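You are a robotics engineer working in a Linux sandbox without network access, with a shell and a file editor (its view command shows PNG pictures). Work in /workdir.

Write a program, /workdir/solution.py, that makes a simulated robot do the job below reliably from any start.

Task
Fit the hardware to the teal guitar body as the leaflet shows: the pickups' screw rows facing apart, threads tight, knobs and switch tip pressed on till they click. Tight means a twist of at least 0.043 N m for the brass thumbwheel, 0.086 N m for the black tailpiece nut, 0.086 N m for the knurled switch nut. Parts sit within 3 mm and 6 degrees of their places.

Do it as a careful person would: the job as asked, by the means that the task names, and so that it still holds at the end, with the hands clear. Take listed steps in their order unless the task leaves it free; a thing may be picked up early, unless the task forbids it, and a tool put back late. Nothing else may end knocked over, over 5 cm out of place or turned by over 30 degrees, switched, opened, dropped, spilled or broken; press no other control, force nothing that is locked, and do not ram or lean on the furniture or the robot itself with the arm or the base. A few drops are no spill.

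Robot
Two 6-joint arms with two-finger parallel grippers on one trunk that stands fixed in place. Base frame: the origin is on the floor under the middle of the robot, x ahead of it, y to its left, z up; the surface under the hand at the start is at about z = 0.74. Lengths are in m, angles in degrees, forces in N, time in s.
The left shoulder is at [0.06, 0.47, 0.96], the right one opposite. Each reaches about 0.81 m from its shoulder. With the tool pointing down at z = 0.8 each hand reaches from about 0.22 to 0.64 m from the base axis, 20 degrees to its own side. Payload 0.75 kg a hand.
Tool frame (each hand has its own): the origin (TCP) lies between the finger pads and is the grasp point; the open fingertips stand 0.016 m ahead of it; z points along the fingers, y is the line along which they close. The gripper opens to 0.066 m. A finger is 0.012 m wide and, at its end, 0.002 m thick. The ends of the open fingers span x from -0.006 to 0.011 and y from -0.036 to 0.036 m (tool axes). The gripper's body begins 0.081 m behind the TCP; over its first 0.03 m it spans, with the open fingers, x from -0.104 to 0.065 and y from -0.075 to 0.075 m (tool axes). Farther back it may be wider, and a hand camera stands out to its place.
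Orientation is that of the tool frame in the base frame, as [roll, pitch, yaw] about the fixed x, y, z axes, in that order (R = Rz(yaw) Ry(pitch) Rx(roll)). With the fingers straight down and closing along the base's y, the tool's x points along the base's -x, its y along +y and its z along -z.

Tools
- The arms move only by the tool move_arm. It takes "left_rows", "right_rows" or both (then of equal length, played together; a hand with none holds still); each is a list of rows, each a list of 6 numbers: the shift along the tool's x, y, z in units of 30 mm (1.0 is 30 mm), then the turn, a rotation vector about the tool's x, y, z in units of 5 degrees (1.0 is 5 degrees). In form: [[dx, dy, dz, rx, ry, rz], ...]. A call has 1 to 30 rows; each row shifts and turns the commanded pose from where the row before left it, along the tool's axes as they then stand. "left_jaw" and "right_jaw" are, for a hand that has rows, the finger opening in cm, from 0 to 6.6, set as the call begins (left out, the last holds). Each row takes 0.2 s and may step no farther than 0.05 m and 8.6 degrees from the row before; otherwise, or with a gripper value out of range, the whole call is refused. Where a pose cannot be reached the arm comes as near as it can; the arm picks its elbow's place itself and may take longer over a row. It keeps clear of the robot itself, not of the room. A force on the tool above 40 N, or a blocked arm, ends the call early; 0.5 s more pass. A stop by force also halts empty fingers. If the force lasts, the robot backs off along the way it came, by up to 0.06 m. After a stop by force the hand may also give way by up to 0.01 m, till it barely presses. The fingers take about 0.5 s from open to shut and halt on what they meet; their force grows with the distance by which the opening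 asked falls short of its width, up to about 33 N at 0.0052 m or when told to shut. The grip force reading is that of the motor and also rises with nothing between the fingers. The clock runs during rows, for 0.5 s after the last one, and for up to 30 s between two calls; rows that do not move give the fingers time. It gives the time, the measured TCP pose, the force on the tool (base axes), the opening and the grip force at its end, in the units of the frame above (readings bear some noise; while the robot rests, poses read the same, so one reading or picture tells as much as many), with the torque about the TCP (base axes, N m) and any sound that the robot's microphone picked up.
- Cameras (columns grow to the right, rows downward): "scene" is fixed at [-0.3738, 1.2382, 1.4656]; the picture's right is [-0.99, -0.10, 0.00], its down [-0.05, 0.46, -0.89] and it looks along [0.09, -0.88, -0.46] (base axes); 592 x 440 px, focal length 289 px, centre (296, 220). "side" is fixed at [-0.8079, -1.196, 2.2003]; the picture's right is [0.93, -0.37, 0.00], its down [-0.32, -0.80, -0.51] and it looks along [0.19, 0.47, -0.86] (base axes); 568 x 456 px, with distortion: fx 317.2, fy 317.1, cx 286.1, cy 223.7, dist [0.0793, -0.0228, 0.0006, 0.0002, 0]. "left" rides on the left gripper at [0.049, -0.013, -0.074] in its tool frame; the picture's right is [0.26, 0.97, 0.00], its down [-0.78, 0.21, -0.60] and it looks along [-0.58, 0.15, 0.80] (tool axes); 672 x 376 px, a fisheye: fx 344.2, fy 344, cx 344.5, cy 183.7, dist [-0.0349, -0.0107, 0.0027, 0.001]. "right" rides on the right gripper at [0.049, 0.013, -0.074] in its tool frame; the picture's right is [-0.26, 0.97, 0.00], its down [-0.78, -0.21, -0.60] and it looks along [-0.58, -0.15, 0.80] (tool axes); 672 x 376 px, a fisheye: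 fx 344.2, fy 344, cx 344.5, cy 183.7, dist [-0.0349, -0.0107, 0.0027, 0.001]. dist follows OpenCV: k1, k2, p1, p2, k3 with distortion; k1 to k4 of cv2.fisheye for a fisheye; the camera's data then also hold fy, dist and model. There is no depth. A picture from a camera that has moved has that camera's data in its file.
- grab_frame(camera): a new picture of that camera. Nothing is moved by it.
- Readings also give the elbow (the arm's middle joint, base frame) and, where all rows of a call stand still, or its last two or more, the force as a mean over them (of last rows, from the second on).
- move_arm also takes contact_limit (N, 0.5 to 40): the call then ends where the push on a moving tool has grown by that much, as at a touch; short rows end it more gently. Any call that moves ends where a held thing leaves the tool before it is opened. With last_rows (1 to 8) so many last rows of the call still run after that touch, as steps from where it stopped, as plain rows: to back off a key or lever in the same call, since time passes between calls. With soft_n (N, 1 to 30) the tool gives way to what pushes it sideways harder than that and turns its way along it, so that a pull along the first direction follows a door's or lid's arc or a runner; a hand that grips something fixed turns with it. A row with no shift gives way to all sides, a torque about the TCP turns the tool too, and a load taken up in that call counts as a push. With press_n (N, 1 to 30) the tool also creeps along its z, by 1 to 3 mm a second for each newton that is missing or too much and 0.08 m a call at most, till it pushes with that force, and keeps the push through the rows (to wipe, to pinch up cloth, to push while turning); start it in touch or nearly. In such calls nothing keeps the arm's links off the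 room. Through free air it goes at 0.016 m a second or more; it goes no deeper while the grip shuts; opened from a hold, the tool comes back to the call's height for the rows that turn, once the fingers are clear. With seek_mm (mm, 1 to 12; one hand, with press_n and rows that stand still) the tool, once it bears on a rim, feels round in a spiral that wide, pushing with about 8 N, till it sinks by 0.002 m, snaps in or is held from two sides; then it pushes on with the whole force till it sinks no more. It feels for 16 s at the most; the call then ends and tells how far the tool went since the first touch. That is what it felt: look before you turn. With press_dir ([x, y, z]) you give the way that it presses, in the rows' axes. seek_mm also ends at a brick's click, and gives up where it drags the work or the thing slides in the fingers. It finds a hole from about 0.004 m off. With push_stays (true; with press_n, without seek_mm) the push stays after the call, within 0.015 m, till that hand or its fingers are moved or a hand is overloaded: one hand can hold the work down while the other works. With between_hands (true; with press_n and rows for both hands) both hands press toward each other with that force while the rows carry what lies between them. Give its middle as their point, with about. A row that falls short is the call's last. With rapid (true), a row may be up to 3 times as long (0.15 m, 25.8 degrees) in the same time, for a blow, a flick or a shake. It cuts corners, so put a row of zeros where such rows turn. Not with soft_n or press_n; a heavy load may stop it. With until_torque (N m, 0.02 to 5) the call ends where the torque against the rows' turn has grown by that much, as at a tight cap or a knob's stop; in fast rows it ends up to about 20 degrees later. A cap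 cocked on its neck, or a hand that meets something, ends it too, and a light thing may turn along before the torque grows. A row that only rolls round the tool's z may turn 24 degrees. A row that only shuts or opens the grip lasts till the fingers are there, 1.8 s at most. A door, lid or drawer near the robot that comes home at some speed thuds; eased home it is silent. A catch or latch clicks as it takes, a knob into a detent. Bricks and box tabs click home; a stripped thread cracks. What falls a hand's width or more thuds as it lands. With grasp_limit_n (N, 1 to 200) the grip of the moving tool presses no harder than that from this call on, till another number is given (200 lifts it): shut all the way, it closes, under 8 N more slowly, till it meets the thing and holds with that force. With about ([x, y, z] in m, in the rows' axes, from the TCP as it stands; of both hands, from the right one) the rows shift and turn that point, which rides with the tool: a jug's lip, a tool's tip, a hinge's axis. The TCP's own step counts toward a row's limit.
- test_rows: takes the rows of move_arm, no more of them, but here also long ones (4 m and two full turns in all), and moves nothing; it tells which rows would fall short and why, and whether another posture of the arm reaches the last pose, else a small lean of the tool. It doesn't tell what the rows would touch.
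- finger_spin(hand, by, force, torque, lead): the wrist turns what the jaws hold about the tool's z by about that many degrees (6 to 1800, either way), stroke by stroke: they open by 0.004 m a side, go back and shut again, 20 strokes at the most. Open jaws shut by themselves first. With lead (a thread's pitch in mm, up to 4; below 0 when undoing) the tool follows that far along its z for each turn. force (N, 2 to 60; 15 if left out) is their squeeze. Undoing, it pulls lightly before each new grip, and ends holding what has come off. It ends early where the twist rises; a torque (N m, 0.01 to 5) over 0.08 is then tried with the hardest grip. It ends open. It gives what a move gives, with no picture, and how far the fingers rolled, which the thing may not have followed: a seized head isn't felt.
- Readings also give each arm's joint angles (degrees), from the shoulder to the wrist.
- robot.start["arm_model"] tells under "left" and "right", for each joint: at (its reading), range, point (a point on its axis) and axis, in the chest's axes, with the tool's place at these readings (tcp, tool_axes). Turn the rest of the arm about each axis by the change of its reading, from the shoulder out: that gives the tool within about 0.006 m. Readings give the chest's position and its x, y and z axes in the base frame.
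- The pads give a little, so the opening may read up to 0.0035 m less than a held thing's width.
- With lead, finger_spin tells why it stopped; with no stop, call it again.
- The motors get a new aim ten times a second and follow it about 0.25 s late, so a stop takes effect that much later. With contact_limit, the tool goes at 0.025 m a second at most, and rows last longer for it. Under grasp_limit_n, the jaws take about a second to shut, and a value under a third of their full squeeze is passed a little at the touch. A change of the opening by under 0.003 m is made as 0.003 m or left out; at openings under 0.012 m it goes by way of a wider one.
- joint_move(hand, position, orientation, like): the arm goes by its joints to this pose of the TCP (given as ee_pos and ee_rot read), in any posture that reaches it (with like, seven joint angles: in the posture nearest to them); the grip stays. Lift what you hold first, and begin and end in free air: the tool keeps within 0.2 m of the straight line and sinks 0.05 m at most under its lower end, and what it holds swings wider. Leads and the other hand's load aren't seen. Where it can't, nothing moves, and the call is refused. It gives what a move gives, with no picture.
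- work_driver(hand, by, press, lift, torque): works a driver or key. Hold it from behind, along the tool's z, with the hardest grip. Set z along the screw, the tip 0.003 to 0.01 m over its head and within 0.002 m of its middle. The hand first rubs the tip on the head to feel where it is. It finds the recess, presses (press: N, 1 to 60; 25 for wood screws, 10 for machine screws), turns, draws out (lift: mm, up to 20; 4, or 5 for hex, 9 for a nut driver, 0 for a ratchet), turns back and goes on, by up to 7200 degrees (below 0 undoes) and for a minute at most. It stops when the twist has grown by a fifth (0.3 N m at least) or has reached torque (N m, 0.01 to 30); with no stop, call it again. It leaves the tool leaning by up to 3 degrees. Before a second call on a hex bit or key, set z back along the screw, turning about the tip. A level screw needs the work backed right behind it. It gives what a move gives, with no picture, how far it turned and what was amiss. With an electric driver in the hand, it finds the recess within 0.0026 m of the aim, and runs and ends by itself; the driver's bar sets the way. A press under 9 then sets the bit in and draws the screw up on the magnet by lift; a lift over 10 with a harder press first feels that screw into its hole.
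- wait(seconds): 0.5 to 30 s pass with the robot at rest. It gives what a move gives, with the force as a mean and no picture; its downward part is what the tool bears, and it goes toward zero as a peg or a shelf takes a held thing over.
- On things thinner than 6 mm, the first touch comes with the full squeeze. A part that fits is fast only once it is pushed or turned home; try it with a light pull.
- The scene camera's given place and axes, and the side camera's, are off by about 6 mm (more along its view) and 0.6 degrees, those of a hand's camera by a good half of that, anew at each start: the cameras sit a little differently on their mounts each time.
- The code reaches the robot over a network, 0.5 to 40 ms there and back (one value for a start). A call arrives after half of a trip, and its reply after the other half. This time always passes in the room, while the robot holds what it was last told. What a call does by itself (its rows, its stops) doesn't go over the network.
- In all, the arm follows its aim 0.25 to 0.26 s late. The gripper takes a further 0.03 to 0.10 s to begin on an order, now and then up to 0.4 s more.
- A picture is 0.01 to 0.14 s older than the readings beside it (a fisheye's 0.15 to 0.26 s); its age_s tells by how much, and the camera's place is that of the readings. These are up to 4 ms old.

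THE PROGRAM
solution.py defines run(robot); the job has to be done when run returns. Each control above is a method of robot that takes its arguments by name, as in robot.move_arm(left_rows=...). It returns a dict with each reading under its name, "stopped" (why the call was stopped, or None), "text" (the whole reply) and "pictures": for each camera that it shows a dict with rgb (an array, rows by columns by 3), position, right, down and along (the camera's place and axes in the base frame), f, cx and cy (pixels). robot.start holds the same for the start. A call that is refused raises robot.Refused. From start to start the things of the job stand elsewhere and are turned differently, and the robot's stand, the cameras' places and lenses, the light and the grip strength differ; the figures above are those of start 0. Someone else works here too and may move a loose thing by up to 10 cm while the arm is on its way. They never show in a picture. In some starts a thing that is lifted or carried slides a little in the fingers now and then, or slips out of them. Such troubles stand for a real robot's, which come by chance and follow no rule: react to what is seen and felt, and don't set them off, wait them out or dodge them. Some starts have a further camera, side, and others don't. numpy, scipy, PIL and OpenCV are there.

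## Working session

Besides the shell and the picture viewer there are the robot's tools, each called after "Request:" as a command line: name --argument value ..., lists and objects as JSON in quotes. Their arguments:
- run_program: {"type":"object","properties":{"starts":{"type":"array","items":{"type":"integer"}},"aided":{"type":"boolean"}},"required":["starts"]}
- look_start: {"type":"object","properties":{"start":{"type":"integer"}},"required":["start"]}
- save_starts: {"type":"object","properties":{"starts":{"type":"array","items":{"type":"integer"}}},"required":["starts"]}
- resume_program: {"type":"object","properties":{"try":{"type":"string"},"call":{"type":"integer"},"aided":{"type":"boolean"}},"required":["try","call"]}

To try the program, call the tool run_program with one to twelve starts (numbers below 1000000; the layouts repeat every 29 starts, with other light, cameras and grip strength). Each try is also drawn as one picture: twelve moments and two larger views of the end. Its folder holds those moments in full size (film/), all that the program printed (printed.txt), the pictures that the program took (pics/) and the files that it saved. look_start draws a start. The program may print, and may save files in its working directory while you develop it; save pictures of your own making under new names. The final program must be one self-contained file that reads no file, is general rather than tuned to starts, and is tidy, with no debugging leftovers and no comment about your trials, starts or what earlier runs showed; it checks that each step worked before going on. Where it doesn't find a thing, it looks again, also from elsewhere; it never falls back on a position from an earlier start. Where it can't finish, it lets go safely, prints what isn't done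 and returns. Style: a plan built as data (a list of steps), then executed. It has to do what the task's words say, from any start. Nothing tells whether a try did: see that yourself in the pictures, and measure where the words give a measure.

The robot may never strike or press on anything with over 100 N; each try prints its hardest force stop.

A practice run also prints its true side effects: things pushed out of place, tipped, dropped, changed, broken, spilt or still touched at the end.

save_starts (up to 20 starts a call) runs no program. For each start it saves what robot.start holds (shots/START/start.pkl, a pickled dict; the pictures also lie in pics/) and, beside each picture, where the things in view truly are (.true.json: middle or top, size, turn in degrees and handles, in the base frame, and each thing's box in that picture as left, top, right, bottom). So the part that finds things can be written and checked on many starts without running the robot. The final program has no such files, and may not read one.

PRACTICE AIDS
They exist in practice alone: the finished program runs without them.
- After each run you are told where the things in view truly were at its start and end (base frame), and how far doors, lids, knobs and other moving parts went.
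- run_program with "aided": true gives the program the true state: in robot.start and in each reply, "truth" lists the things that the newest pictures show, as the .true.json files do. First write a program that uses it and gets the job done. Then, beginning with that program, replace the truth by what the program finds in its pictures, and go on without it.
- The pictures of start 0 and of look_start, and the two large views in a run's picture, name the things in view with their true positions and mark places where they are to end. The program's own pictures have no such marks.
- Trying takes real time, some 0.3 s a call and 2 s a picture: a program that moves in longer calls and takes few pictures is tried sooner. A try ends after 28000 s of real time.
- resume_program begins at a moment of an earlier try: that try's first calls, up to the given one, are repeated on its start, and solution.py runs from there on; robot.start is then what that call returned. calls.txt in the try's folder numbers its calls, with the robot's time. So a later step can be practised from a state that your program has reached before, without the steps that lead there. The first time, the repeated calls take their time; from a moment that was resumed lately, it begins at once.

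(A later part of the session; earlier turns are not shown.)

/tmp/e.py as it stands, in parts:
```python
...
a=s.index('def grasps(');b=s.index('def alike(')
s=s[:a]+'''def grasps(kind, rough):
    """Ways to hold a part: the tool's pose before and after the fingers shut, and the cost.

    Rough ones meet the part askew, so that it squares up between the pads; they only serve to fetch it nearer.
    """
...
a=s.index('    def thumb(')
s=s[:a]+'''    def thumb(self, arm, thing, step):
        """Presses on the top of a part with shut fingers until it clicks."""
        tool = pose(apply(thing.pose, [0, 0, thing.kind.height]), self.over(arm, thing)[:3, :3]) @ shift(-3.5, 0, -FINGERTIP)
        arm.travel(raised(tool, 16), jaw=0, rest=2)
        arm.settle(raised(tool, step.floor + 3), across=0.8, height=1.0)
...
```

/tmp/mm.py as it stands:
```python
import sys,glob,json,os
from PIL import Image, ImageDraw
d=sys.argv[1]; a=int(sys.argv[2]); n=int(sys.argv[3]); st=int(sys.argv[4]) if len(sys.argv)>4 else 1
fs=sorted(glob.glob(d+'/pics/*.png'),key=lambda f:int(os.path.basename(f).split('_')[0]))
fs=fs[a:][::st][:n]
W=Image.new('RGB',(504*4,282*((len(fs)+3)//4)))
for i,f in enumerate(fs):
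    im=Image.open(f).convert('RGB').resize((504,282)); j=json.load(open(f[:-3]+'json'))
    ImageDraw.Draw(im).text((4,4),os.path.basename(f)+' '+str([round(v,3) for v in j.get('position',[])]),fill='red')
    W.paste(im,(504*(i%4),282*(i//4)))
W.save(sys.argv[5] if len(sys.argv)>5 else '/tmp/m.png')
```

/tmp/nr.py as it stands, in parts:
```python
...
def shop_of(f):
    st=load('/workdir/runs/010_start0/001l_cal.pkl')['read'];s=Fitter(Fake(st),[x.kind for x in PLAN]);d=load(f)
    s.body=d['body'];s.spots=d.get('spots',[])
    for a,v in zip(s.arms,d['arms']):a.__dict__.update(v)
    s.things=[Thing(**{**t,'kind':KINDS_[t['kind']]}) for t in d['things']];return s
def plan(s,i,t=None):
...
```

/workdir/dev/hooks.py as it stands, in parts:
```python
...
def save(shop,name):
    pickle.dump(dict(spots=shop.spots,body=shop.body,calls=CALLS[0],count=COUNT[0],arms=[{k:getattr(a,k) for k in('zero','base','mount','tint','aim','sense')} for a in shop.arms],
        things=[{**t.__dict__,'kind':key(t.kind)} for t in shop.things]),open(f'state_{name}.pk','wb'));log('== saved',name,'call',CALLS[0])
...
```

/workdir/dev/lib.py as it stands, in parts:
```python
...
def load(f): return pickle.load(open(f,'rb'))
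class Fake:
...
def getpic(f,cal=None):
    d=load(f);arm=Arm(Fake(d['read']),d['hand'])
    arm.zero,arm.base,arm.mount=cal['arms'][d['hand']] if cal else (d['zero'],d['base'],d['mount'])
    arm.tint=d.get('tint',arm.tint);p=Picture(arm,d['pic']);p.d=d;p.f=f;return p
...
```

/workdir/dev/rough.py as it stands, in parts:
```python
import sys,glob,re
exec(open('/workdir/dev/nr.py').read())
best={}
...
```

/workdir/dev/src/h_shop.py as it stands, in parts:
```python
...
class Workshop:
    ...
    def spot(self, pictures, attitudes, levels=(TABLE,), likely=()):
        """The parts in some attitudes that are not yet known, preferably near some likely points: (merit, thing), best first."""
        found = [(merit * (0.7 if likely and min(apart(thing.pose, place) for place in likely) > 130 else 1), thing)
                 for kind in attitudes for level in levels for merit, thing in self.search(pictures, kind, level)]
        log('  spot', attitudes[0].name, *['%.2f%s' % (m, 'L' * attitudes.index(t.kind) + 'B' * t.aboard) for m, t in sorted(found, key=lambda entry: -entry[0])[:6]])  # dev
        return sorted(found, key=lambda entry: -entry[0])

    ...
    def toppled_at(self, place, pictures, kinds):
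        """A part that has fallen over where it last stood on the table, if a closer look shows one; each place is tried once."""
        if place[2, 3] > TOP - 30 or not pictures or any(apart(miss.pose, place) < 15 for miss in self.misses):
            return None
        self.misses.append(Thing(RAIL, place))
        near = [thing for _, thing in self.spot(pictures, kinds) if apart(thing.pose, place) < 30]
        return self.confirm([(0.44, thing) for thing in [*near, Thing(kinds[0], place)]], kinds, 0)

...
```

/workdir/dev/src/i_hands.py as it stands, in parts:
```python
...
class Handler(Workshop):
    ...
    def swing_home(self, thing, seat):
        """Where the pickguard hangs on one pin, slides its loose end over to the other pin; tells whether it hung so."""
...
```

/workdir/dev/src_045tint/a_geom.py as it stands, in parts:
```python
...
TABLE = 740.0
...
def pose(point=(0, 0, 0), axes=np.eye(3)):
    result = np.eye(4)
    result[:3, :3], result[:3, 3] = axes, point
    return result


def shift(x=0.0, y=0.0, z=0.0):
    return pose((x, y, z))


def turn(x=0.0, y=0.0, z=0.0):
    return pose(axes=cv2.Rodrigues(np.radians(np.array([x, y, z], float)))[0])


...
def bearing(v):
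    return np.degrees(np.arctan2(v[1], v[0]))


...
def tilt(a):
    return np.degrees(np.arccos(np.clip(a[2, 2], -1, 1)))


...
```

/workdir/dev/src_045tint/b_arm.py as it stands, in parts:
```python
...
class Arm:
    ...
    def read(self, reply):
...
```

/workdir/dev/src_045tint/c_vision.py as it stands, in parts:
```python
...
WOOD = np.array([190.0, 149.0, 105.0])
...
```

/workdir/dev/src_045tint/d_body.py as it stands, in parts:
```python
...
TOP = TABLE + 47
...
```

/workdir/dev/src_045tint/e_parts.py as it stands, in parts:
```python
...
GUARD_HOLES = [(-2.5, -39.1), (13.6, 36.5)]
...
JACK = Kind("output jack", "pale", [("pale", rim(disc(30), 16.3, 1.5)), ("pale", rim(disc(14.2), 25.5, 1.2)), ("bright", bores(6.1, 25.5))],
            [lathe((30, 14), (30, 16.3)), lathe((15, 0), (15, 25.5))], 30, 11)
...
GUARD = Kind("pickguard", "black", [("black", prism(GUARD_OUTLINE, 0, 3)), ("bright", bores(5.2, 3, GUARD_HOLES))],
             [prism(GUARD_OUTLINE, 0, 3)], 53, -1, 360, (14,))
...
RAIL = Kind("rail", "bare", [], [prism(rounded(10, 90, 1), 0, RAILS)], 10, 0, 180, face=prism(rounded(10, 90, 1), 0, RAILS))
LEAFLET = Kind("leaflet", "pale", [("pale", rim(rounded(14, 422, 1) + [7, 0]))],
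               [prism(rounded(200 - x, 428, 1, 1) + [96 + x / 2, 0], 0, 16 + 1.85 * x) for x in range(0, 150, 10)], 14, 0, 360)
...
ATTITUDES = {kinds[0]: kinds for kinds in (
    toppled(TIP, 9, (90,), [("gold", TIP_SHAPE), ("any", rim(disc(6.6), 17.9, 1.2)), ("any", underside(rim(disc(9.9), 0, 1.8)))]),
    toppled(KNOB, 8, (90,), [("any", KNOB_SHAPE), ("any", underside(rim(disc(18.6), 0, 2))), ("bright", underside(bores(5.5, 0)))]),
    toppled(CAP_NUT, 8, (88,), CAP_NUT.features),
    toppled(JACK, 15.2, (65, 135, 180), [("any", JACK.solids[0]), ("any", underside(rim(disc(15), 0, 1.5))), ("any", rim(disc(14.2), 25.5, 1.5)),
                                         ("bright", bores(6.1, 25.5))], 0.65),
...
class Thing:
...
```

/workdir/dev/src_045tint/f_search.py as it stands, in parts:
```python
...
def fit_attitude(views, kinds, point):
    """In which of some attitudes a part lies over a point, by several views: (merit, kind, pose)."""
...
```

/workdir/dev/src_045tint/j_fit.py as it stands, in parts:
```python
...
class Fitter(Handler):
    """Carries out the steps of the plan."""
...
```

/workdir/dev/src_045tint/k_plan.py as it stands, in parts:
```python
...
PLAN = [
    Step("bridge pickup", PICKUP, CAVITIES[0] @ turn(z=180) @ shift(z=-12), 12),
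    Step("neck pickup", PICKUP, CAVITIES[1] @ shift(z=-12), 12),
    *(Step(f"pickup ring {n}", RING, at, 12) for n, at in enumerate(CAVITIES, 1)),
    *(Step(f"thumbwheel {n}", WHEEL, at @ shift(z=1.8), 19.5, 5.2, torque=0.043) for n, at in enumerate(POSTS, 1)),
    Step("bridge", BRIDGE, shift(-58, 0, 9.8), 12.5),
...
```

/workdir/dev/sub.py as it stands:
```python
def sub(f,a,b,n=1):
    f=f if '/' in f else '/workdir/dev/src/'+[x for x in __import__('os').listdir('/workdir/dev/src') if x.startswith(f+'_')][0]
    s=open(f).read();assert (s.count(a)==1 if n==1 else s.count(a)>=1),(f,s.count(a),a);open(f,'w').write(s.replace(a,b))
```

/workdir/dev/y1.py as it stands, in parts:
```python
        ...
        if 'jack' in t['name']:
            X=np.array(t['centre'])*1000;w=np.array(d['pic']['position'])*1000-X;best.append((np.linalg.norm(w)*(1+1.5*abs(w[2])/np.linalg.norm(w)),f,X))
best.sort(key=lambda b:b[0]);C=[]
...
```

```bash
cd /workdir; PYTHONPATH=dev:$PYTHONPATH python3 - <<'E'
from sub import sub
sub('h','Thing(RAIL, place))\n        near','Thing(kinds[0], place))\n        near')
E
dev/final.sh | head -1; timeout 50 python3 - <<'E'
exec(open('dev/nr.py').read())
import json,copy
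from PIL import Image
base=getpic(sorted(glob.glob('runs/041_start1023/00*l.pkl'))[2])
base.arm.tint=WOOD/np.array([146,109,69.])
pics=[];P=np.array([363,315,TABLE+12.])
for n,(u,v) in {'1005':(240,81),'1009':(733-504,70),'1013':(1744-1512,67),'1017':(735-504,70)}.items():
    j=json.load(open(f'runs/045_start1028/pics/{n}_left.json'));p=copy.copy(base);p.layers={}
    p.rgb=cv2.GaussianBlur(np.array(Image.open(f'runs/045_start1028/pics/{n}_left.png').convert('RGB'),np.float32),(0,0),.6)
    R=np.array([j['right'],j['down'],j['along']]).T;p.focal=np.array([j['f'],j['fy']]);p.centre=np.array([j['cx'],j['cy']])
    x,y=(np.array([u,v])*4/3-p.centre)/p.focal;r=np.hypot(x,y);r2=r/(1-.035*r*r)
    d=R@np.array([np.sin(r2)*x/r,np.sin(r2)*y/r,np.cos(r2)]);c=np.array(j['position'])*1000
    hit=c+d*(P[2]-c[2])/d[2];p.camera=pose(c+P-hit,R);pics.append(p);print(n,hit)
views=[(p,p.hidden) for p in pics];kinds=ATTITUDES[JACK]
for off in ((0,0),(7,5),(-60,-40)):
    m,k,pl=fit_attitude(views,kinds,np.r_[P[:2]+off,TABLE]);print(off,round(m,2),kinds.index(k),pl[:3,3],bearing(pl[:2,0]))
s=shop_of(sorted(glob.glob('runs/041_start1023/*.fit'))[0]) if 0 else Fitter(Fake(load('runs/010_start0/001l_cal.pkl')['read']),[x.kind for x in PLAN])
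s.body=shift(450,-71,TOP)@turn(z=-90);s.things=[]
for m,t in s.spot(pics[1:],kinds)[:6]:print(round(m,2),kinds.index(t.kind),t.pose[:3,3])
s.look_at=lambda point,aside,distance=230:[pics[(0,90,-90,150).index(aside)]]
t=s.toppled_at(shift(360,312,TABLE),pics[1:],kinds);print('toppled',t and (kinds.index(t.kind),t.pose[:3,3]),s.toppled_at(shift(360,312,TABLE),pics[1:],kinds))
if t:
    s.spots=[np.array(v+(TABLE,),float) for v in ((314,217),(417,224),(449,306),(363,315))];s.things.append(Thing(LEAFLET,shift(700,-73,TABLE)))
    print(plan(s,10,t))
seat=PLAN[16].seat;h=np.r_[GUARD_HOLES[1],0]
for hh in GUARD_HOLES:
    g=Thing(GUARD,s.body@seat@shift(*hh)@turn(z=8)@shift(*-np.array(hh))@shift(z=3),True)
    s.take_turn=lambda a:None;s.drag=lambda a,st,w:print(a.name,st[:3,3],180-tilt(st),w)
    print(g.pose[:3,3],(s.body@seat)[:3,3],s.swing_home(g,seat))
E
```

```text
2082 lines; longest 163
1005 [360.52 310.34 752.  ]
1009 [362.72 315.97 752.  ]
1013 [366.32 317.89 752.  ]
1017 [359.65 319.42 752.  ]
(0, 0) 0.39 1 [364.78 311.73 740.  ] 51.71304433387541
(7, 5) 0.31 1 [370.05 318.12 740.  ] 51.40837769651676
(-60, -40) 0.09 1 [296.29 275.33 740.  ] -117.84626768837454
0.34 3 [624.27 110.78 740.95]
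0.32 2 [619.6  112.38 740.34]
0.29 1 [365.16 316.44 740.  ]
0.26 2 [385.13 172.25 740.  ]
0.26 1 [632.75 154.73 740.21]
0.25 2 [362.46 317.35 740.  ]
Traceback (most recent call last):
  File "<stdin>", line 21, in <module>
  File "/workdir/solution.py", line 1414, in toppled_at
    for aside, place in [*itertools.product((0, 70, -70), likely), *itertools.product((0,), corners)]:
           ^^^^^^^^^^^^^^^^^^^^^^^^^^^^^^^^^^^^^^^^^^^^^^^^^^^^^^^^^^^^^^^^^^^^^^^^^^^^^^^^^^^^
  File "/workdir/solution.py", line 1403, in confirm
    """A part that has fallen over where it last stood on the table, if a closer look shows one; each place is tried once."""
                              ^^^^^^^^^^^^^^^^^^^^^^^^^^^^^^^^^^^^^^^^^^^^^^^^^^^
  File "/workdir/solution.py", line 1389, in identify
AttributeError: 'Picture' object has no attribute 'n'
```

```bash
cd /workdir; grep -c "\.n\b" solution.py; timeout 45 python3 - <<'E'
exec(open('dev/nr.py').read())
import json,copy
from PIL import Image
base=getpic(sorted(glob.glob('runs/041_start1023/00*l.pkl'))[2]);base.n=0
base.arm.tint=WOOD/np.array([146,109,69.])
pics=[];P=np.array([363,315,TABLE+12.])
for n,(u,v) in {'1005':(240,81),'1009':(733-504,70),'1013':(1744-1512,67),'1017':(735-504,70)}.items():
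    j=json.load(open(f'runs/045_start1028/pics/{n}_left.json'));p=copy.copy(base);p.layers={}
    p.rgb=cv2.GaussianBlur(np.array(Image.open(f'runs/045_start1028/pics/{n}_left.png').convert('RGB'),np.float32),(0,0),.6)
    R=np.array([j['right'],j['down'],j['along']]).T;p.focal=np.array([j['f'],j['fy']]);p.centre=np.array([j['cx'],j['cy']])
    x,y=(np.array([u,v])*4/3-p.centre)/p.focal;r=np.hypot(x,y);r2=r/(1-.035*r*r)
    d=R@np.array([np.sin(r2)*x/r,np.sin(r2)*y/r,np.cos(r2)]);c=np.array(j['position'])*1000
    hit=c+d*(P[2]-c[2])/d[2];p.camera=pose(c+P-hit,R);pics.append(p)
kinds=ATTITUDES[JACK]
s=Fitter(Fake(load('runs/010_start0/001l_cal.pkl')['read']),[x.kind for x in PLAN])
s.body=shift(450,-71,TOP)@turn(z=-90);s.things=[]
seat=PLAN[16].seat
for hh in GUARD_HOLES:
    g=Thing(GUARD,s.body@seat@shift(*hh)@turn(z=8)@shift(*-np.array(hh))@shift(z=3),True)
    s.take_turn=lambda a:None;s.drag=lambda a,st,w:print(a.name,st[:3,3],180-tilt(st),w)
    print(g.pose[:3,3],(s.body@seat)[:3,3],s.swing_home(g,seat),flush=True)
s.look_at=lambda point,aside,distance=230:[pics[(0,90,-90,150).index(aside)]]
t=s.toppled_at(shift(360,312,TABLE),pics[1:],kinds);print('toppled',t and (kinds.index(t.kind),t.pose[:3,3]),s.toppled_at(shift(360,312,TABLE),pics[1:],kinds),flush=True)
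if t:
    s.spots=[np.array(v+(TABLE,),float) for v in ((314,217),(417,224),(449,306),(363,315))];s.things.append(Thing(LEAFLET,shift(700,-73,TABLE)))
    print(plan(s,10,t))
E
diff solution.py dev/final_044.py; cp solution.py dev/final_046.py; cp -r dev/src dev/src_046
```

```text
0
right [ 371.6  -183.82  815.7 ] 0.0 [-11.97   1.69  -0.  ]
[ 375.17 -164.57  796.7 ] [ 369.7 -164.6  793.7] True
right [ 363.63 -143.76  815.7 ] 0.0 [11.97 -1.69 -0.  ]
[ 364.49 -163.06  796.7 ] [ 369.7 -164.6  793.7] True
toppled (1, array([369.85, 318.02, 740.  ])) None
output jackL (370,318) 52: L35>30(5) L0>0(0)  1s
1254,1256c1254,1255
<             hue = (first.rgb[..., 1:] + 1) / (first.rgb[..., :1] + 1)
<             wood = (first.rgb[..., 0] > 70) & (abs(hue - (0.76, 0.55)) < (0.18, 0.25)).all(2)
<             wood &= (abs(hue - np.median(hue[wood], axis=0)) < (0.07, 0.1)).all(2)
---
>             red, green, blue = first.rgb.transpose(2, 0, 1) + 1
>             wood = (red > 70) & (abs(blue / red - 0.57) < 0.1) & (abs(green / red - 0.78) < 0.07)
1402,1409d1400
<     def toppled_at(self, place, pictures, kinds):
<         """A part that has fallen over where it last stood on the table, if a closer look shows one; each place is tried once."""
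<         if place[2, 3] > TOP - 30 or not pictures or any(apart(miss.pose, place) < 15 for miss in self.misses):
<             return None
<         self.misses.append(Thing(kinds[0], place))
<         near = [thing for _, thing in self.spot(pictures, kinds) if apart(thing.pose, place) < 30]
<         return self.confirm([(0.44, thing) for thing in [*near, Thing(kinds[0], place)]], kinds, 0)
< 
1419c1410
<         if thing := len(kinds) > 1 and (likely and self.toppled_at(likely[0], pictures, kinds) or self.confirm(candidates, kinds, 0.25)):
---
>         if thing := len(kinds) > 1 and self.confirm(candidates, kinds, 0.25):
1679,1691d1669
<     def swing_home(self, thing, seat):
<         """Where the pickguard hangs on one pin, slides its loose end over to the other pin; tells whether it hung so."""
<         holes = np.c_[GUARD_HOLES, (3, 3)]
<         ways = (apply(self.body @ seat, holes) - apply(thing.pose, holes)) * [1, 1, 0]
<         gaps = np.linalg.norm(ways, axis=1)
<         if gaps.min() > 5 or gaps.max() > 28:
<             return False
<         point, way = apply(thing.pose, 0.75 * holes[gaps.argmax()] + 0.25 * holes[gaps.argmin()]), ways[gaps.argmax()]
<         arm = self.nearer_arm(point)
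<         self.take_turn(arm)
<         self.drag(arm, self.fingertip_at(arm, point, (bearing(way), bearing(-way))), 0.75 * way + 4 * unit(way))
<         return True
< 
1723,1724d1700
<             if arm is None and kind is GUARD and self.swing_home(thing, seat):
<                 raise Trouble("the pickguard hung on one pin only")
```

Request:
run_program --starts '[1030,1032,1033,1034,1036,1037,1038,1039,1040,1041]' --aided false

```text
start 1030: the program ran to its end; ended at 2223 s after 1303 calls; force stops 0; side effects: none; picture: runs/046_start1030/film.png
truly, at the start (base frame, m): teal guitar body middle [0.444, -0.023, 0.776], turned -91.0 degrees; covered pickup middle [0.288, 0.256, 0.752], turned -172.0 degrees; cream pickup ring middle [0.422, 0.27, 0.744], turned 1.0 degrees; covered pickup middle [0.344, 0.345, 0.752], turned -92.0 degrees; cream pickup ring middle [0.507, 0.277, 0.744], turned 88.0 degrees; six-saddle bridge middle [0.615, 0.303, 0.747], turned -158.0 degrees; chrome tailpiece middle [0.687, 0.313, 0.747], turned -11.0 degrees; cream control panel middle [0.312, -0.359, 0.756], turned -88.0 degrees; output jack middle [0.431, -0.286, 0.753], turned -66.0 degrees; round switch plate middle [0.535, -0.436, 0.741], turned -79.0 degrees; black pickguard middle [0.576, -0.335, 0.749], turned -94.0 degrees; brass thumbwheel middle [0.412, -0.384, 0.744], turned 121.0 degrees; black tailpiece nut middle [0.488, -0.484, 0.747], turned -37.0 degrees; brass thumbwheel middle [0.41, -0.504, 0.744], turned 15.0 degrees; black tailpiece nut middle [0.707, -0.351, 0.747], turned -98.0 degrees; chrome dome knob middle [0.547, -0.497, 0.75], turned -104.0 degrees
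truly, at the end (base frame, m): teal guitar body middle [0.445, -0.023, 0.776], turned -91.0 degrees; covered pickup middle [0.447, -0.015, 0.787], turned 89.0 degrees; cream pickup ring middle [0.447, -0.015, 0.791], turned -91.0 degrees; covered pickup middle [0.445, -0.108, 0.787], turned -91.0 degrees; cream pickup ring middle [0.444, -0.108, 0.791], turned -90.0 degrees; six-saddle bridge middle [0.447, 0.038, 0.804], turned -91.0 degrees; chrome tailpiece middle [0.448, 0.087, 0.796], turned 88.0 degrees; cream control panel middle [0.342, 0.064, 0.787], turned 97.0 degrees; output jack middle [0.419, 0.148, 0.784], turned -24.0 degrees; round switch plate middle [0.537, -0.172, 0.788], turned -5.0 degrees; black pickguard middle [0.363, -0.111, 0.795], turned -92.0 degrees; brass thumbwheel middle [0.41, 0.038, 0.793], turned -173.0 degrees; brass thumbwheel middle [0.484, 0.037, 0.793], turned 90.0 degrees; chrome dome knob middle [0.335, 0.12, 0.802], turned -79.0 degrees; knurled switch nut middle [0.538, -0.172, 0.792], turned -54.0 degrees; amber switch tip middle [0.538, -0.172, 0.809], turned 135.0 degrees
tailpiece: the fingers did not get around the tailpiece
knob 4: the knob is not where it was
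All the hardware is fitted.

start 1032: the program ran to its end; ended at 3893 s after 2076 calls; force stops 0; side effects: none; picture: runs/046_start1032/film.png
truly, at the start (base frame, m): teal guitar body middle [0.447, 0.077, 0.776], turned -90.0 degrees; covered pickup middle [0.342, 0.377, 0.752], turned 40.0 degrees; cream pickup ring middle [0.476, 0.354, 0.744], turned -151.0 degrees; covered pickup middle [0.677, 0.384, 0.752], turned 177.0 degrees; cream pickup ring middle [0.457, 0.448, 0.744], turned -89.0 degrees; six-saddle bridge middle [0.571, 0.39, 0.747], turned 16.0 degrees; chrome tailpiece middle [0.647, 0.235, 0.747], turned -180.0 degrees; cream control panel middle [0.377, -0.177, 0.756], turned -171.0 degrees; output jack middle [0.367, -0.292, 0.753], turned 172.0 degrees; round switch plate middle [0.64, -0.361, 0.741], turned -100.0 degrees; black pickguard middle [0.573, -0.226, 0.749], turned -90.0 degrees; brass thumbwheel middle [0.662, -0.089, 0.744], turned -29.0 degrees; black tailpiece nut middle [0.51, -0.191, 0.747], turned 138.0 degrees; brass thumbwheel middle [0.647, -0.184, 0.744], turned 126.0 degrees; black tailpiece nut middle [0.664, -0.242, 0.747], turned 25.0 degrees; chrome dome knob middle [0.318, -0.324, 0.75], turned -179.0 degrees
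truly, at the end (base frame, m): teal guitar body middle [0.448, 0.078, 0.776], turned -90.0 degrees; covered pickup middle [0.448, 0.086, 0.787], turned 90.0 degrees; cream pickup ring middle [0.449, -0.006, 0.791], turned 90.0 degrees; covered pickup middle [0.448, -0.007, 0.787], turned -90.0 degrees; cream pickup ring middle [0.449, 0.087, 0.791], turned -90.0 degrees; six-saddle bridge middle [0.448, 0.139, 0.804], turned 90.0 degrees; chrome tailpiece middle [0.448, 0.189, 0.796], turned 90.0 degrees; cream control panel middle [0.342, 0.163, 0.787], turned 98.0 degrees; output jack middle [0.419, 0.248, 0.784], turned -128.0 degrees; round switch plate middle [0.64, -0.361, 0.741], turned -100.0 degrees; black pickguard middle [0.573, -0.226, 0.749], turned -90.0 degrees; black tailpiece nut middle [0.489, 0.188, 0.803], turned -174.0 degrees; brass thumbwheel middle [0.485, 0.138, 0.793], turned 148.0 degrees; chrome dome knob middle [0.339, 0.182, 0.802], turned -34.0 degrees; chrome dome knob middle [0.344, 0.144, 0.802], turned -159.0 degrees; knurled switch nut middle [0.441, -0.351, 0.743], turned -80.0 degrees
bridge pickup: the pickup is not in the fingers
knob 1: the left arm was stopped on its way: stopped in row 13 (left hand): the held thing left the tool; the commanded pose is now the measured one
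knob 4: the knob is not where it was
knob 4: the knob is not where it was
knob 4: no arm can bring the knob to its place
knob 4: no arm can bring the knob to its place
knob 4: no arm can bring the knob to its place
knob 4: the knob is not where it was
Stopped: a knob is nowhere to be seen.
Not done: knob 4, pickguard, switch plate, switch nut, switch tip

start 1033: the program ran to its end; ended at 2267 s after 1385 calls; force stops 0; side effects: none; picture: runs/046_start1033/film.png
truly, at the start (base frame, m): teal guitar body middle [0.453, 0.029, 0.776], turned -90.0 degrees; covered pickup middle [0.292, 0.314, 0.752], turned 23.0 degrees; cream pickup ring middle [0.376, 0.316, 0.744], turned 161.0 degrees; covered pickup middle [0.289, 0.415, 0.752], turned -23.0 degrees; cream pickup ring middle [0.383, 0.419, 0.744], turned -6.0 degrees; six-saddle bridge middle [0.715, 0.265, 0.747], turned -91.0 degrees; chrome tailpiece middle [0.523, 0.362, 0.747], turned 167.0 degrees; cream control panel middle [0.318, -0.312, 0.756], turned -108.0 degrees; output jack middle [0.483, -0.307, 0.753], turned 88.0 degrees; round switch plate middle [0.581, -0.396, 0.748], turned -97.0 degrees; black pickguard middle [0.582, -0.269, 0.749], turned -89.0 degrees; brass thumbwheel middle [0.38, -0.441, 0.744], turned -83.0 degrees; black tailpiece nut middle [0.439, -0.478, 0.747], turned 109.0 degrees; brass thumbwheel middle [0.509, -0.223, 0.744], turned 36.0 degrees; black tailpiece nut middle [0.67, -0.491, 0.747], turned -54.0 degrees; chrome dome knob middle [0.421, -0.294, 0.75], turned 93.0 degrees
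truly, at the end (base frame, m): teal guitar body middle [0.453, 0.025, 0.776], turned -90.0 degrees; covered pickup middle [0.453, -0.06, 0.787], turned -90.0 degrees; cream pickup ring middle [0.455, 0.032, 0.791], turned -90.0 degrees; covered pickup middle [0.454, 0.033, 0.787], turned 90.0 degrees; cream pickup ring middle [0.453, -0.06, 0.791], turned -89.0 degrees; six-saddle bridge middle [0.454, 0.086, 0.804], turned -90.0 degrees; chrome tailpiece middle [0.455, 0.135, 0.796], turned 90.0 degrees; cream control panel middle [0.348, 0.111, 0.787], turned 98.0 degrees; output jack middle [0.425, 0.195, 0.784], turned 144.0 degrees; round switch plate middle [0.548, -0.122, 0.788], turned 17.0 degrees; black pickguard middle [0.372, -0.064, 0.795], turned -90.0 degrees; brass thumbwheel middle [0.491, 0.085, 0.793], turned -18.0 degrees; black tailpiece nut middle [0.495, 0.135, 0.803], turned 170.0 degrees; brass thumbwheel middle [0.417, 0.085, 0.793], turned 67.0 degrees; black tailpiece nut middle [0.413, 0.135, 0.803], turned -3.0 degrees; chrome dome knob middle [0.34, 0.168, 0.802], turned 136.0 degrees
tailpiece nut 2: the tailpiece nut is not where it was
All the hardware is fitted.

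start 1034: the program ran to its end; ended at 2275 s after 1354 calls; force stops 0; side effects: none; picture: runs/046_start1034/film.png
truly, at the start (base frame, m): teal guitar body middle [0.497, -0.023, 0.776], turned -90.0 degrees; covered pickup middle [0.452, 0.248, 0.752], turned -150.0 degrees; cream pickup ring middle [0.606, 0.333, 0.744], turned -157.0 degrees; covered pickup middle [0.376, 0.355, 0.752], turned -40.0 degrees; cream pickup ring middle [0.483, 0.354, 0.744], turned 133.0 degrees; six-saddle bridge middle [0.701, 0.363, 0.747], turned 168.0 degrees; chrome tailpiece middle [0.603, 0.24, 0.747], turned -83.0 degrees; cream control panel middle [0.317, -0.327, 0.756], turned -97.0 degrees; output jack middle [0.489, -0.286, 0.753], turned -9.0 degrees; round switch plate middle [0.636, -0.447, 0.747], turned -60.0 degrees; black pickguard middle [0.621, -0.336, 0.749], turned -93.0 degrees; brass thumbwheel middle [0.386, -0.323, 0.744], turned 26.0 degrees; black tailpiece nut middle [0.377, -0.262, 0.747], turned -118.0 degrees; brass thumbwheel middle [0.407, -0.412, 0.744], turned -156.0 degrees; black tailpiece nut middle [0.707, -0.31, 0.747], turned -114.0 degrees; chrome dome knob middle [0.438, -0.351, 0.75], turned -77.0 degrees
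truly, at the end (base frame, m): teal guitar body middle [0.495, -0.025, 0.776], turned -90.0 degrees; covered pickup middle [0.496, -0.109, 0.787], turned -90.0 degrees; cream pickup ring middle [0.496, -0.109, 0.791], turned 90.0 degrees; covered pickup middle [0.496, -0.017, 0.787], turned 91.0 degrees; cream pickup ring middle [0.497, -0.017, 0.791], turned -89.0 degrees; six-saddle bridge middle [0.495, 0.037, 0.804], turned 90.0 degrees; chrome tailpiece middle [0.495, 0.086, 0.796], turned -91.0 degrees; cream control panel middle [0.389, 0.06, 0.787], turned 98.0 degrees; output jack middle [0.465, 0.146, 0.784], turned 33.0 degrees; round switch plate middle [0.591, -0.172, 0.788], turned 16.0 degrees; black pickguard middle [0.415, -0.114, 0.795], turned -90.0 degrees; brass thumbwheel middle [0.533, 0.036, 0.793], turned 72.0 degrees; black tailpiece nut middle [0.536, 0.086, 0.803], turned -104.0 degrees; brass thumbwheel middle [0.459, 0.036, 0.793], turned -135.0 degrees; black tailpiece nut middle [0.454, 0.086, 0.803], turned -72.0 degrees; chrome dome knob middle [0.387, 0.079, 0.802], turned -31.0 degrees
thumbwheel 1: the fingers lost the thumbwheel
All the hardware is fitted.

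start 1036: the program ran to its end; ended at 2331 s after 1317 calls; force stops 0; side effects: none; picture: runs/046_start1036/film.png
truly, at the start (base frame, m): teal guitar body middle [0.447, 0.027, 0.776], turned -90.0 degrees; covered pickup middle [0.278, 0.308, 0.752], turned -176.0 degrees; cream pickup ring middle [0.452, 0.295, 0.744], turned -177.0 degrees; covered pickup middle [0.295, 0.397, 0.752], turned -75.0 degrees; cream pickup ring middle [0.475, 0.401, 0.744], turned 111.0 degrees; six-saddle bridge middle [0.578, 0.327, 0.747], turned 40.0 degrees; chrome tailpiece middle [0.655, 0.347, 0.747], turned 6.0 degrees; cream control panel middle [0.405, -0.276, 0.756], turned 8.0 degrees; round switch plate middle [0.572, -0.389, 0.749], turned -81.0 degrees; black pickguard middle [0.573, -0.277, 0.749], turned -90.0 degrees; brass thumbwheel middle [0.522, -0.473, 0.744], turned -9.0 degrees; black tailpiece nut middle [0.708, -0.264, 0.747], turned 168.0 degrees; brass thumbwheel middle [0.27, -0.25, 0.744], turned 67.0 degrees; black tailpiece nut middle [0.387, -0.334, 0.747], turned -75.0 degrees; chrome dome knob middle [0.38, -0.439, 0.75], turned 87.0 degrees; chrome dome knob middle [0.517, -0.339, 0.75], turned 112.0 degrees
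truly, at the end (base frame, m): teal guitar body middle [0.448, 0.026, 0.776], turned -90.0 degrees; covered pickup middle [0.449, 0.034, 0.787], turned 90.0 degrees; cream pickup ring middle [0.449, 0.035, 0.791], turned -90.0 degrees; covered pickup middle [0.449, -0.059, 0.787], turned -90.0 degrees; cream pickup ring middle [0.449, -0.058, 0.791], turned -90.0 degrees; six-saddle bridge middle [0.448, 0.087, 0.804], turned 90.0 degrees; chrome tailpiece middle [0.448, 0.137, 0.796], turned -91.0 degrees; cream control panel middle [0.342, 0.112, 0.787], turned -82.0 degrees; output jack middle [0.419, 0.196, 0.784], turned 93.0 degrees; round switch plate middle [0.543, -0.122, 0.788], turned 114.0 degrees; black pickguard middle [0.367, -0.063, 0.795], turned -90.0 degrees; black tailpiece nut middle [0.407, 0.136, 0.803], turned -160.0 degrees; black tailpiece nut middle [0.489, 0.137, 0.803], turned -40.0 degrees; chrome dome knob middle [0.34, 0.131, 0.802], turned 178.0 degrees; chrome dome knob middle [0.334, 0.168, 0.802], turned -127.0 degrees; amber switch tip middle [0.543, -0.121, 0.81], turned 139.0 degrees
switch plate: the switch plate is not in the fingers
switch tip: the switch tip could not be brought to its place
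All the hardware is fitted.

start 1037: the program ran to its end; ended at 2180 s after 1245 calls; force stops 0; side effects: none; picture: runs/046_start1037/film.png
truly, at the start (base frame, m): teal guitar body middle [0.447, 0.027, 0.776], turned -90.0 degrees; covered pickup middle [0.352, 0.333, 0.752], turned -83.0 degrees; cream pickup ring middle [0.457, 0.302, 0.744], turned -83.0 degrees; covered pickup middle [0.306, 0.402, 0.752], turned -74.0 degrees; cream pickup ring middle [0.423, 0.408, 0.744], turned -83.0 degrees; six-saddle bridge middle [0.545, 0.36, 0.747], turned 158.0 degrees; chrome tailpiece middle [0.661, 0.336, 0.747], turned -64.0 degrees; cream control panel middle [0.305, -0.295, 0.756], turned -92.0 degrees; output jack middle [0.676, -0.349, 0.753], turned 40.0 degrees; round switch plate middle [0.647, -0.279, 0.741], turned -77.0 degrees; black pickguard middle [0.573, -0.277, 0.749], turned -90.0 degrees; brass thumbwheel middle [0.519, -0.313, 0.744], turned 93.0 degrees; black tailpiece nut middle [0.45, -0.286, 0.747], turned 74.0 degrees; brass thumbwheel middle [0.364, -0.263, 0.744], turned -148.0 degrees; black tailpiece nut middle [0.313, -0.455, 0.747], turned -157.0 degrees; chrome dome knob middle [0.445, -0.236, 0.75], turned -28.0 degrees
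truly, at the end (base frame, m): teal guitar body middle [0.447, 0.025, 0.776], turned -89.0 degrees; covered pickup middle [0.448, -0.059, 0.787], turned -89.0 degrees; cream pickup ring middle [0.447, -0.059, 0.791], turned 91.0 degrees; covered pickup middle [0.447, 0.034, 0.787], turned 91.0 degrees; cream pickup ring middle [0.448, 0.034, 0.791], turned -89.0 degrees; six-saddle bridge middle [0.446, 0.087, 0.804], turned 91.0 degrees; chrome tailpiece middle [0.446, 0.137, 0.796], turned 91.0 degrees; cream control panel middle [0.34, 0.111, 0.787], turned 99.0 degrees; output jack middle [0.415, 0.196, 0.784], turned 105.0 degrees; black pickguard middle [0.367, -0.064, 0.795], turned -89.0 degrees; brass thumbwheel middle [0.41, 0.086, 0.793], turned 133.0 degrees; black tailpiece nut middle [0.405, 0.136, 0.803], turned 101.0 degrees; brass thumbwheel middle [0.484, 0.087, 0.793], turned -167.0 degrees; black tailpiece nut middle [0.487, 0.137, 0.803], turned -99.0 degrees; chrome dome knob middle [0.337, 0.129, 0.802], turned -103.0 degrees; chrome dome knob middle [0.331, 0.167, 0.802], turned -156.0 degrees
truly, parts that move: light switch rocker turns from -7 (shut) to 7 (open) degrees: 7 at the start, 7 to 7 on the way, 7 at the end
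tailpiece: the tailpiece does not sit in its place
All the hardware is fitted.

start 1038: the program ran to its end; ended at 2481 s after 1407 calls; force stops 1, the hardest at 40 N; side effects: none; picture: runs/046_start1038/film.png
truly, at the start (base frame, m): teal guitar body middle [0.497, -0.023, 0.776], turned -90.0 degrees; covered pickup middle [0.39, 0.274, 0.752], turned -93.0 degrees; cream pickup ring middle [0.492, 0.275, 0.744], turned -90.0 degrees; covered pickup middle [0.378, 0.357, 0.752], turned 157.0 degrees; cream pickup ring middle [0.512, 0.371, 0.744], turned 176.0 degrees; six-saddle bridge middle [0.618, 0.294, 0.747], turned 102.0 degrees; chrome tailpiece middle [0.746, 0.304, 0.747], turned 83.0 degrees; cream control panel middle [0.404, -0.367, 0.756], turned -129.0 degrees; output jack middle [0.307, -0.347, 0.753], turned -102.0 degrees; round switch plate middle [0.679, -0.448, 0.741], turned -79.0 degrees; black pickguard middle [0.623, -0.327, 0.749], turned -90.0 degrees; brass thumbwheel middle [0.359, -0.517, 0.744], turned -59.0 degrees; black tailpiece nut middle [0.732, -0.288, 0.747], turned -55.0 degrees; brass thumbwheel middle [0.568, -0.534, 0.744], turned -23.0 degrees; black tailpiece nut middle [0.61, -0.5, 0.747], turned -45.0 degrees; chrome dome knob middle [0.527, -0.361, 0.75], turned -80.0 degrees
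truly, at the end (base frame, m): teal guitar body middle [0.496, -0.025, 0.776], turned -90.0 degrees; covered pickup middle [0.497, -0.11, 0.787], turned -90.0 degrees; cream pickup ring middle [0.498, -0.017, 0.791], turned 90.0 degrees; covered pickup middle [0.497, -0.017, 0.787], turned 90.0 degrees; cream pickup ring middle [0.497, -0.109, 0.791], turned 89.0 degrees; six-saddle bridge middle [0.498, 0.036, 0.804], turned 89.0 degrees; chrome tailpiece middle [0.498, 0.086, 0.796], turned 89.0 degrees; cream control panel middle [0.392, 0.061, 0.787], turned 98.0 degrees; output jack middle [0.468, 0.146, 0.784], turned -19.0 degrees; round switch plate middle [0.59, -0.174, 0.788], turned 177.0 degrees; black pickguard middle [0.415, -0.113, 0.795], turned -90.0 degrees; black tailpiece nut middle [0.457, 0.086, 0.803], turned -24.0 degrees; black tailpiece nut middle [0.539, 0.085, 0.803], turned 14.0 degrees; chrome dome knob middle [0.384, 0.118, 0.802], turned -27.0 degrees; chrome dome knob middle [0.389, 0.08, 0.802], turned -107.0 degrees; knurled switch nut middle [0.59, -0.173, 0.792], turned 33.0 degrees
pickup ring 2: the left arm was stopped on its way: stopped in row 24 (left hand): the held thing left the tool; the commanded pose is now the measured one
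thumbwheel 1: the fingers did not get around the thumbwheel
knob 2: the knob did not click
All the hardware is fitted.

start 1039: the program ran to its end; ended at 2197 s after 1329 calls; force stops 0; side effects: none; picture: runs/046_start1039/film.png
truly, at the start (base frame, m): teal guitar body middle [0.447, 0.027, 0.776], turned -90.0 degrees; covered pickup middle [0.32, 0.316, 0.752], turned -95.0 degrees; cream pickup ring middle [0.423, 0.296, 0.744], turned -175.0 degrees; covered pickup middle [0.286, 0.422, 0.752], turned 174.0 degrees; cream pickup ring middle [0.468, 0.396, 0.744], turned -74.0 degrees; six-saddle bridge middle [0.565, 0.284, 0.747], turned 75.0 degrees; chrome tailpiece middle [0.727, 0.38, 0.747], turned 57.0 degrees; cream control panel middle [0.312, -0.291, 0.756], turned -88.0 degrees; output jack middle [0.433, -0.323, 0.753], turned -33.0 degrees; round switch plate middle [0.468, -0.401, 0.741], turned -97.0 degrees; black pickguard middle [0.573, -0.277, 0.749], turned -90.0 degrees; brass thumbwheel middle [0.49, -0.302, 0.744], turned -14.0 degrees; black tailpiece nut middle [0.716, -0.207, 0.747], turned 162.0 degrees; brass thumbwheel middle [0.518, -0.257, 0.744], turned 1.0 degrees; black tailpiece nut middle [0.298, -0.404, 0.747], turned 23.0 degrees; chrome dome knob middle [0.374, -0.332, 0.75], turned -153.0 degrees
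truly, at the end (base frame, m): teal guitar body middle [0.447, 0.028, 0.776], turned -90.0 degrees; covered pickup middle [0.449, -0.057, 0.787], turned -89.0 degrees; cream pickup ring middle [0.449, 0.036, 0.791], turned -89.0 degrees; covered pickup middle [0.448, 0.036, 0.787], turned 91.0 degrees; cream pickup ring middle [0.45, -0.056, 0.791], turned 91.0 degrees; six-saddle bridge middle [0.448, 0.089, 0.804], turned 91.0 degrees; chrome tailpiece middle [0.447, 0.139, 0.796], turned 89.0 degrees; cream control panel middle [0.341, 0.113, 0.787], turned 99.0 degrees; output jack middle [0.417, 0.198, 0.784], turned 24.0 degrees; round switch plate middle [0.544, -0.119, 0.788], turned -16.0 degrees; black pickguard middle [0.368, -0.061, 0.795], turned -90.0 degrees; black tailpiece nut middle [0.406, 0.138, 0.803], turned 167.0 degrees; black tailpiece nut middle [0.488, 0.139, 0.803], turned 50.0 degrees; chrome dome knob middle [0.333, 0.169, 0.802], turned -76.0 degrees; chrome dome knob middle [0.338, 0.132, 0.802], turned 92.0 degrees; amber switch tip middle [0.543, -0.119, 0.81], turned -113.0 degrees
All the hardware is fitted.

start 1040: the program ran to its end; ended at 2188 s after 1303 calls; force stops 2, the hardest at 40 N; side effects: none; picture: runs/046_start1040/film.png
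truly, at the start (base frame, m): teal guitar body middle [0.445, -0.01, 0.776], turned -90.0 degrees; covered pickup middle [0.325, 0.315, 0.752], turned -71.0 degrees; cream pickup ring middle [0.439, 0.252, 0.744], turned -93.0 degrees; covered pickup middle [0.72, 0.285, 0.752], turned 88.0 degrees; cream pickup ring middle [0.467, 0.353, 0.744], turned 129.0 degrees; six-saddle bridge middle [0.541, 0.265, 0.747], turned 5.0 degrees; chrome tailpiece middle [0.596, 0.336, 0.747], turned 2.0 degrees; cream control panel middle [0.331, -0.533, 0.756], turned 10.0 degrees; output jack middle [0.421, -0.323, 0.753], turned 108.0 degrees; round switch plate middle [0.711, -0.332, 0.741], turned -51.0 degrees; black pickguard middle [0.573, -0.326, 0.749], turned -90.0 degrees; brass thumbwheel middle [0.501, -0.289, 0.744], turned 165.0 degrees; black tailpiece nut middle [0.677, -0.387, 0.747], turned -56.0 degrees; brass thumbwheel middle [0.295, -0.318, 0.744], turned 148.0 degrees; black tailpiece nut middle [0.548, -0.489, 0.747], turned 90.0 degrees; chrome dome knob middle [0.386, -0.378, 0.75], turned 56.0 degrees
truly, at the end (base frame, m): teal guitar body middle [0.444, -0.009, 0.776], turned -89.0 degrees; covered pickup middle [0.444, -0.001, 0.787], turned 91.0 degrees; cream pickup ring middle [0.443, -0.001, 0.791], turned 91.0 degrees; covered pickup middle [0.446, -0.094, 0.787], turned -89.0 degrees; cream pickup ring middle [0.445, -0.093, 0.791], turned -89.0 degrees; six-saddle bridge middle [0.444, 0.052, 0.804], turned 91.0 degrees; chrome tailpiece middle [0.443, 0.102, 0.796], turned 90.0 degrees; cream control panel middle [0.337, 0.074, 0.787], turned -81.0 degrees; output jack middle [0.412, 0.161, 0.784], turned 156.0 degrees; round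 switch plate middle [0.541, -0.155, 0.788], turned 42.0 degrees; black pickguard middle [0.364, -0.099, 0.795], turned -90.0 degrees; black tailpiece nut middle [0.402, 0.101, 0.803], turned 0.0 degrees; black tailpiece nut middle [0.484, 0.102, 0.803], turned 133.0 degrees; chrome dome knob middle [0.34, 0.056, 0.802], turned 101.0 degrees; chrome dome knob middle [0.334, 0.093, 0.802], turned 38.0 degrees; chrome dome knob middle [0.328, 0.131, 0.802], turned -58.0 degrees
All the hardware is fitted.

start 1041: the program ran to its end; ended at 2299 s after 1380 calls; force stops 0; side effects: none; picture: runs/046_start1041/film.png
truly, at the start (base frame, m): teal guitar body middle [0.447, 0.127, 0.776], turned -90.0 degrees; covered pickup middle [0.278, 0.431, 0.752], turned 180.0 degrees; cream pickup ring middle [0.43, 0.444, 0.744], turned 1.0 degrees; covered pickup middle [0.291, 0.522, 0.752], turned 35.0 degrees; cream pickup ring middle [0.548, 0.423, 0.744], turned 74.0 degrees; six-saddle bridge middle [0.622, 0.409, 0.747], turned -179.0 degrees; chrome tailpiece middle [0.777, 0.405, 0.747], turned 71.0 degrees; cream control panel middle [0.375, -0.158, 0.756], turned 171.0 degrees; output jack middle [0.288, -0.257, 0.753], turned 16.0 degrees; round switch plate middle [0.541, -0.314, 0.741], turned -62.0 degrees; black pickguard middle [0.552, -0.176, 0.748], turned -93.0 degrees; brass thumbwheel middle [0.255, 0.083, 0.744], turned -54.0 degrees; black tailpiece nut middle [0.663, -0.336, 0.747], turned 49.0 degrees; brass thumbwheel middle [0.472, -0.287, 0.744], turned -49.0 degrees; black tailpiece nut middle [0.646, -0.057, 0.747], turned -94.0 degrees; chrome dome knob middle [0.407, -0.252, 0.75], turned -6.0 degrees
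truly, at the end (base frame, m): teal guitar body middle [0.415, 0.12, 0.776], turned -101.0 degrees; covered pickup middle [0.418, 0.128, 0.787], turned 79.0 degrees; cream pickup ring middle [0.419, 0.127, 0.791], turned 79.0 degrees; covered pickup middle [0.401, 0.036, 0.787], turned -101.0 degrees; cream pickup ring middle [0.402, 0.037, 0.791], turned 79.0 degrees; six-saddle bridge middle [0.427, 0.179, 0.804], turned -101.0 degrees; chrome tailpiece middle [0.436, 0.229, 0.796], turned -101.0 degrees; cream control panel middle [0.328, 0.223, 0.787], turned -93.0 degrees; output jack middle [0.417, 0.293, 0.784], turned 64.0 degrees; round switch plate middle [0.481, -0.043, 0.788], turned 43.0 degrees; black pickguard middle [0.32, 0.047, 0.795], turned -101.0 degrees; black tailpiece nut middle [0.396, 0.236, 0.803], turned 83.0 degrees; brass thumbwheel middle [0.391, 0.186, 0.793], turned -1.0 degrees; black tailpiece nut middle [0.476, 0.221, 0.803], turned -76.0 degrees; chrome dome knob middle [0.329, 0.242, 0.802], turned 31.0 degrees; chrome dome knob middle [0.325, 0.166, 0.802], turned -84.0 degrees
tailpiece: the fingers did not get around the tailpiece
control panel: the control panel does not sit in its place
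pickguard: the right arm was stopped on its way: stopped in row 7 (right hand): the held thing left the tool; the commanded pose is now the measured one
All the hardware is fitted.
```

```bash
cd /workdir; cmp solution.py runs/046_start1041/solution.py && echo same; timeout 15 python3 /tmp/mm.py runs/046_start1032 -150 12 12 /tmp/m1.png; timeout 15 python3 - <<'E'
from PIL import Image
import glob,os
W=Image.new('RGB',(504*3,282*3))
for i,s in enumerate([1030,1033,1034,1036,1037,1038,1039,1040,1041]):
    fs=sorted(glob.glob(f'runs/046_start{s}/pics/*.png'),key=lambda f:int(os.path.basename(f).split('_')[0]))
    W.paste(Image.open(fs[-1]).convert('RGB').resize((504,282)),(504*(i%3),282*(i//3)))
W.save('/tmp/m2.png')
E
```

```text
same
```

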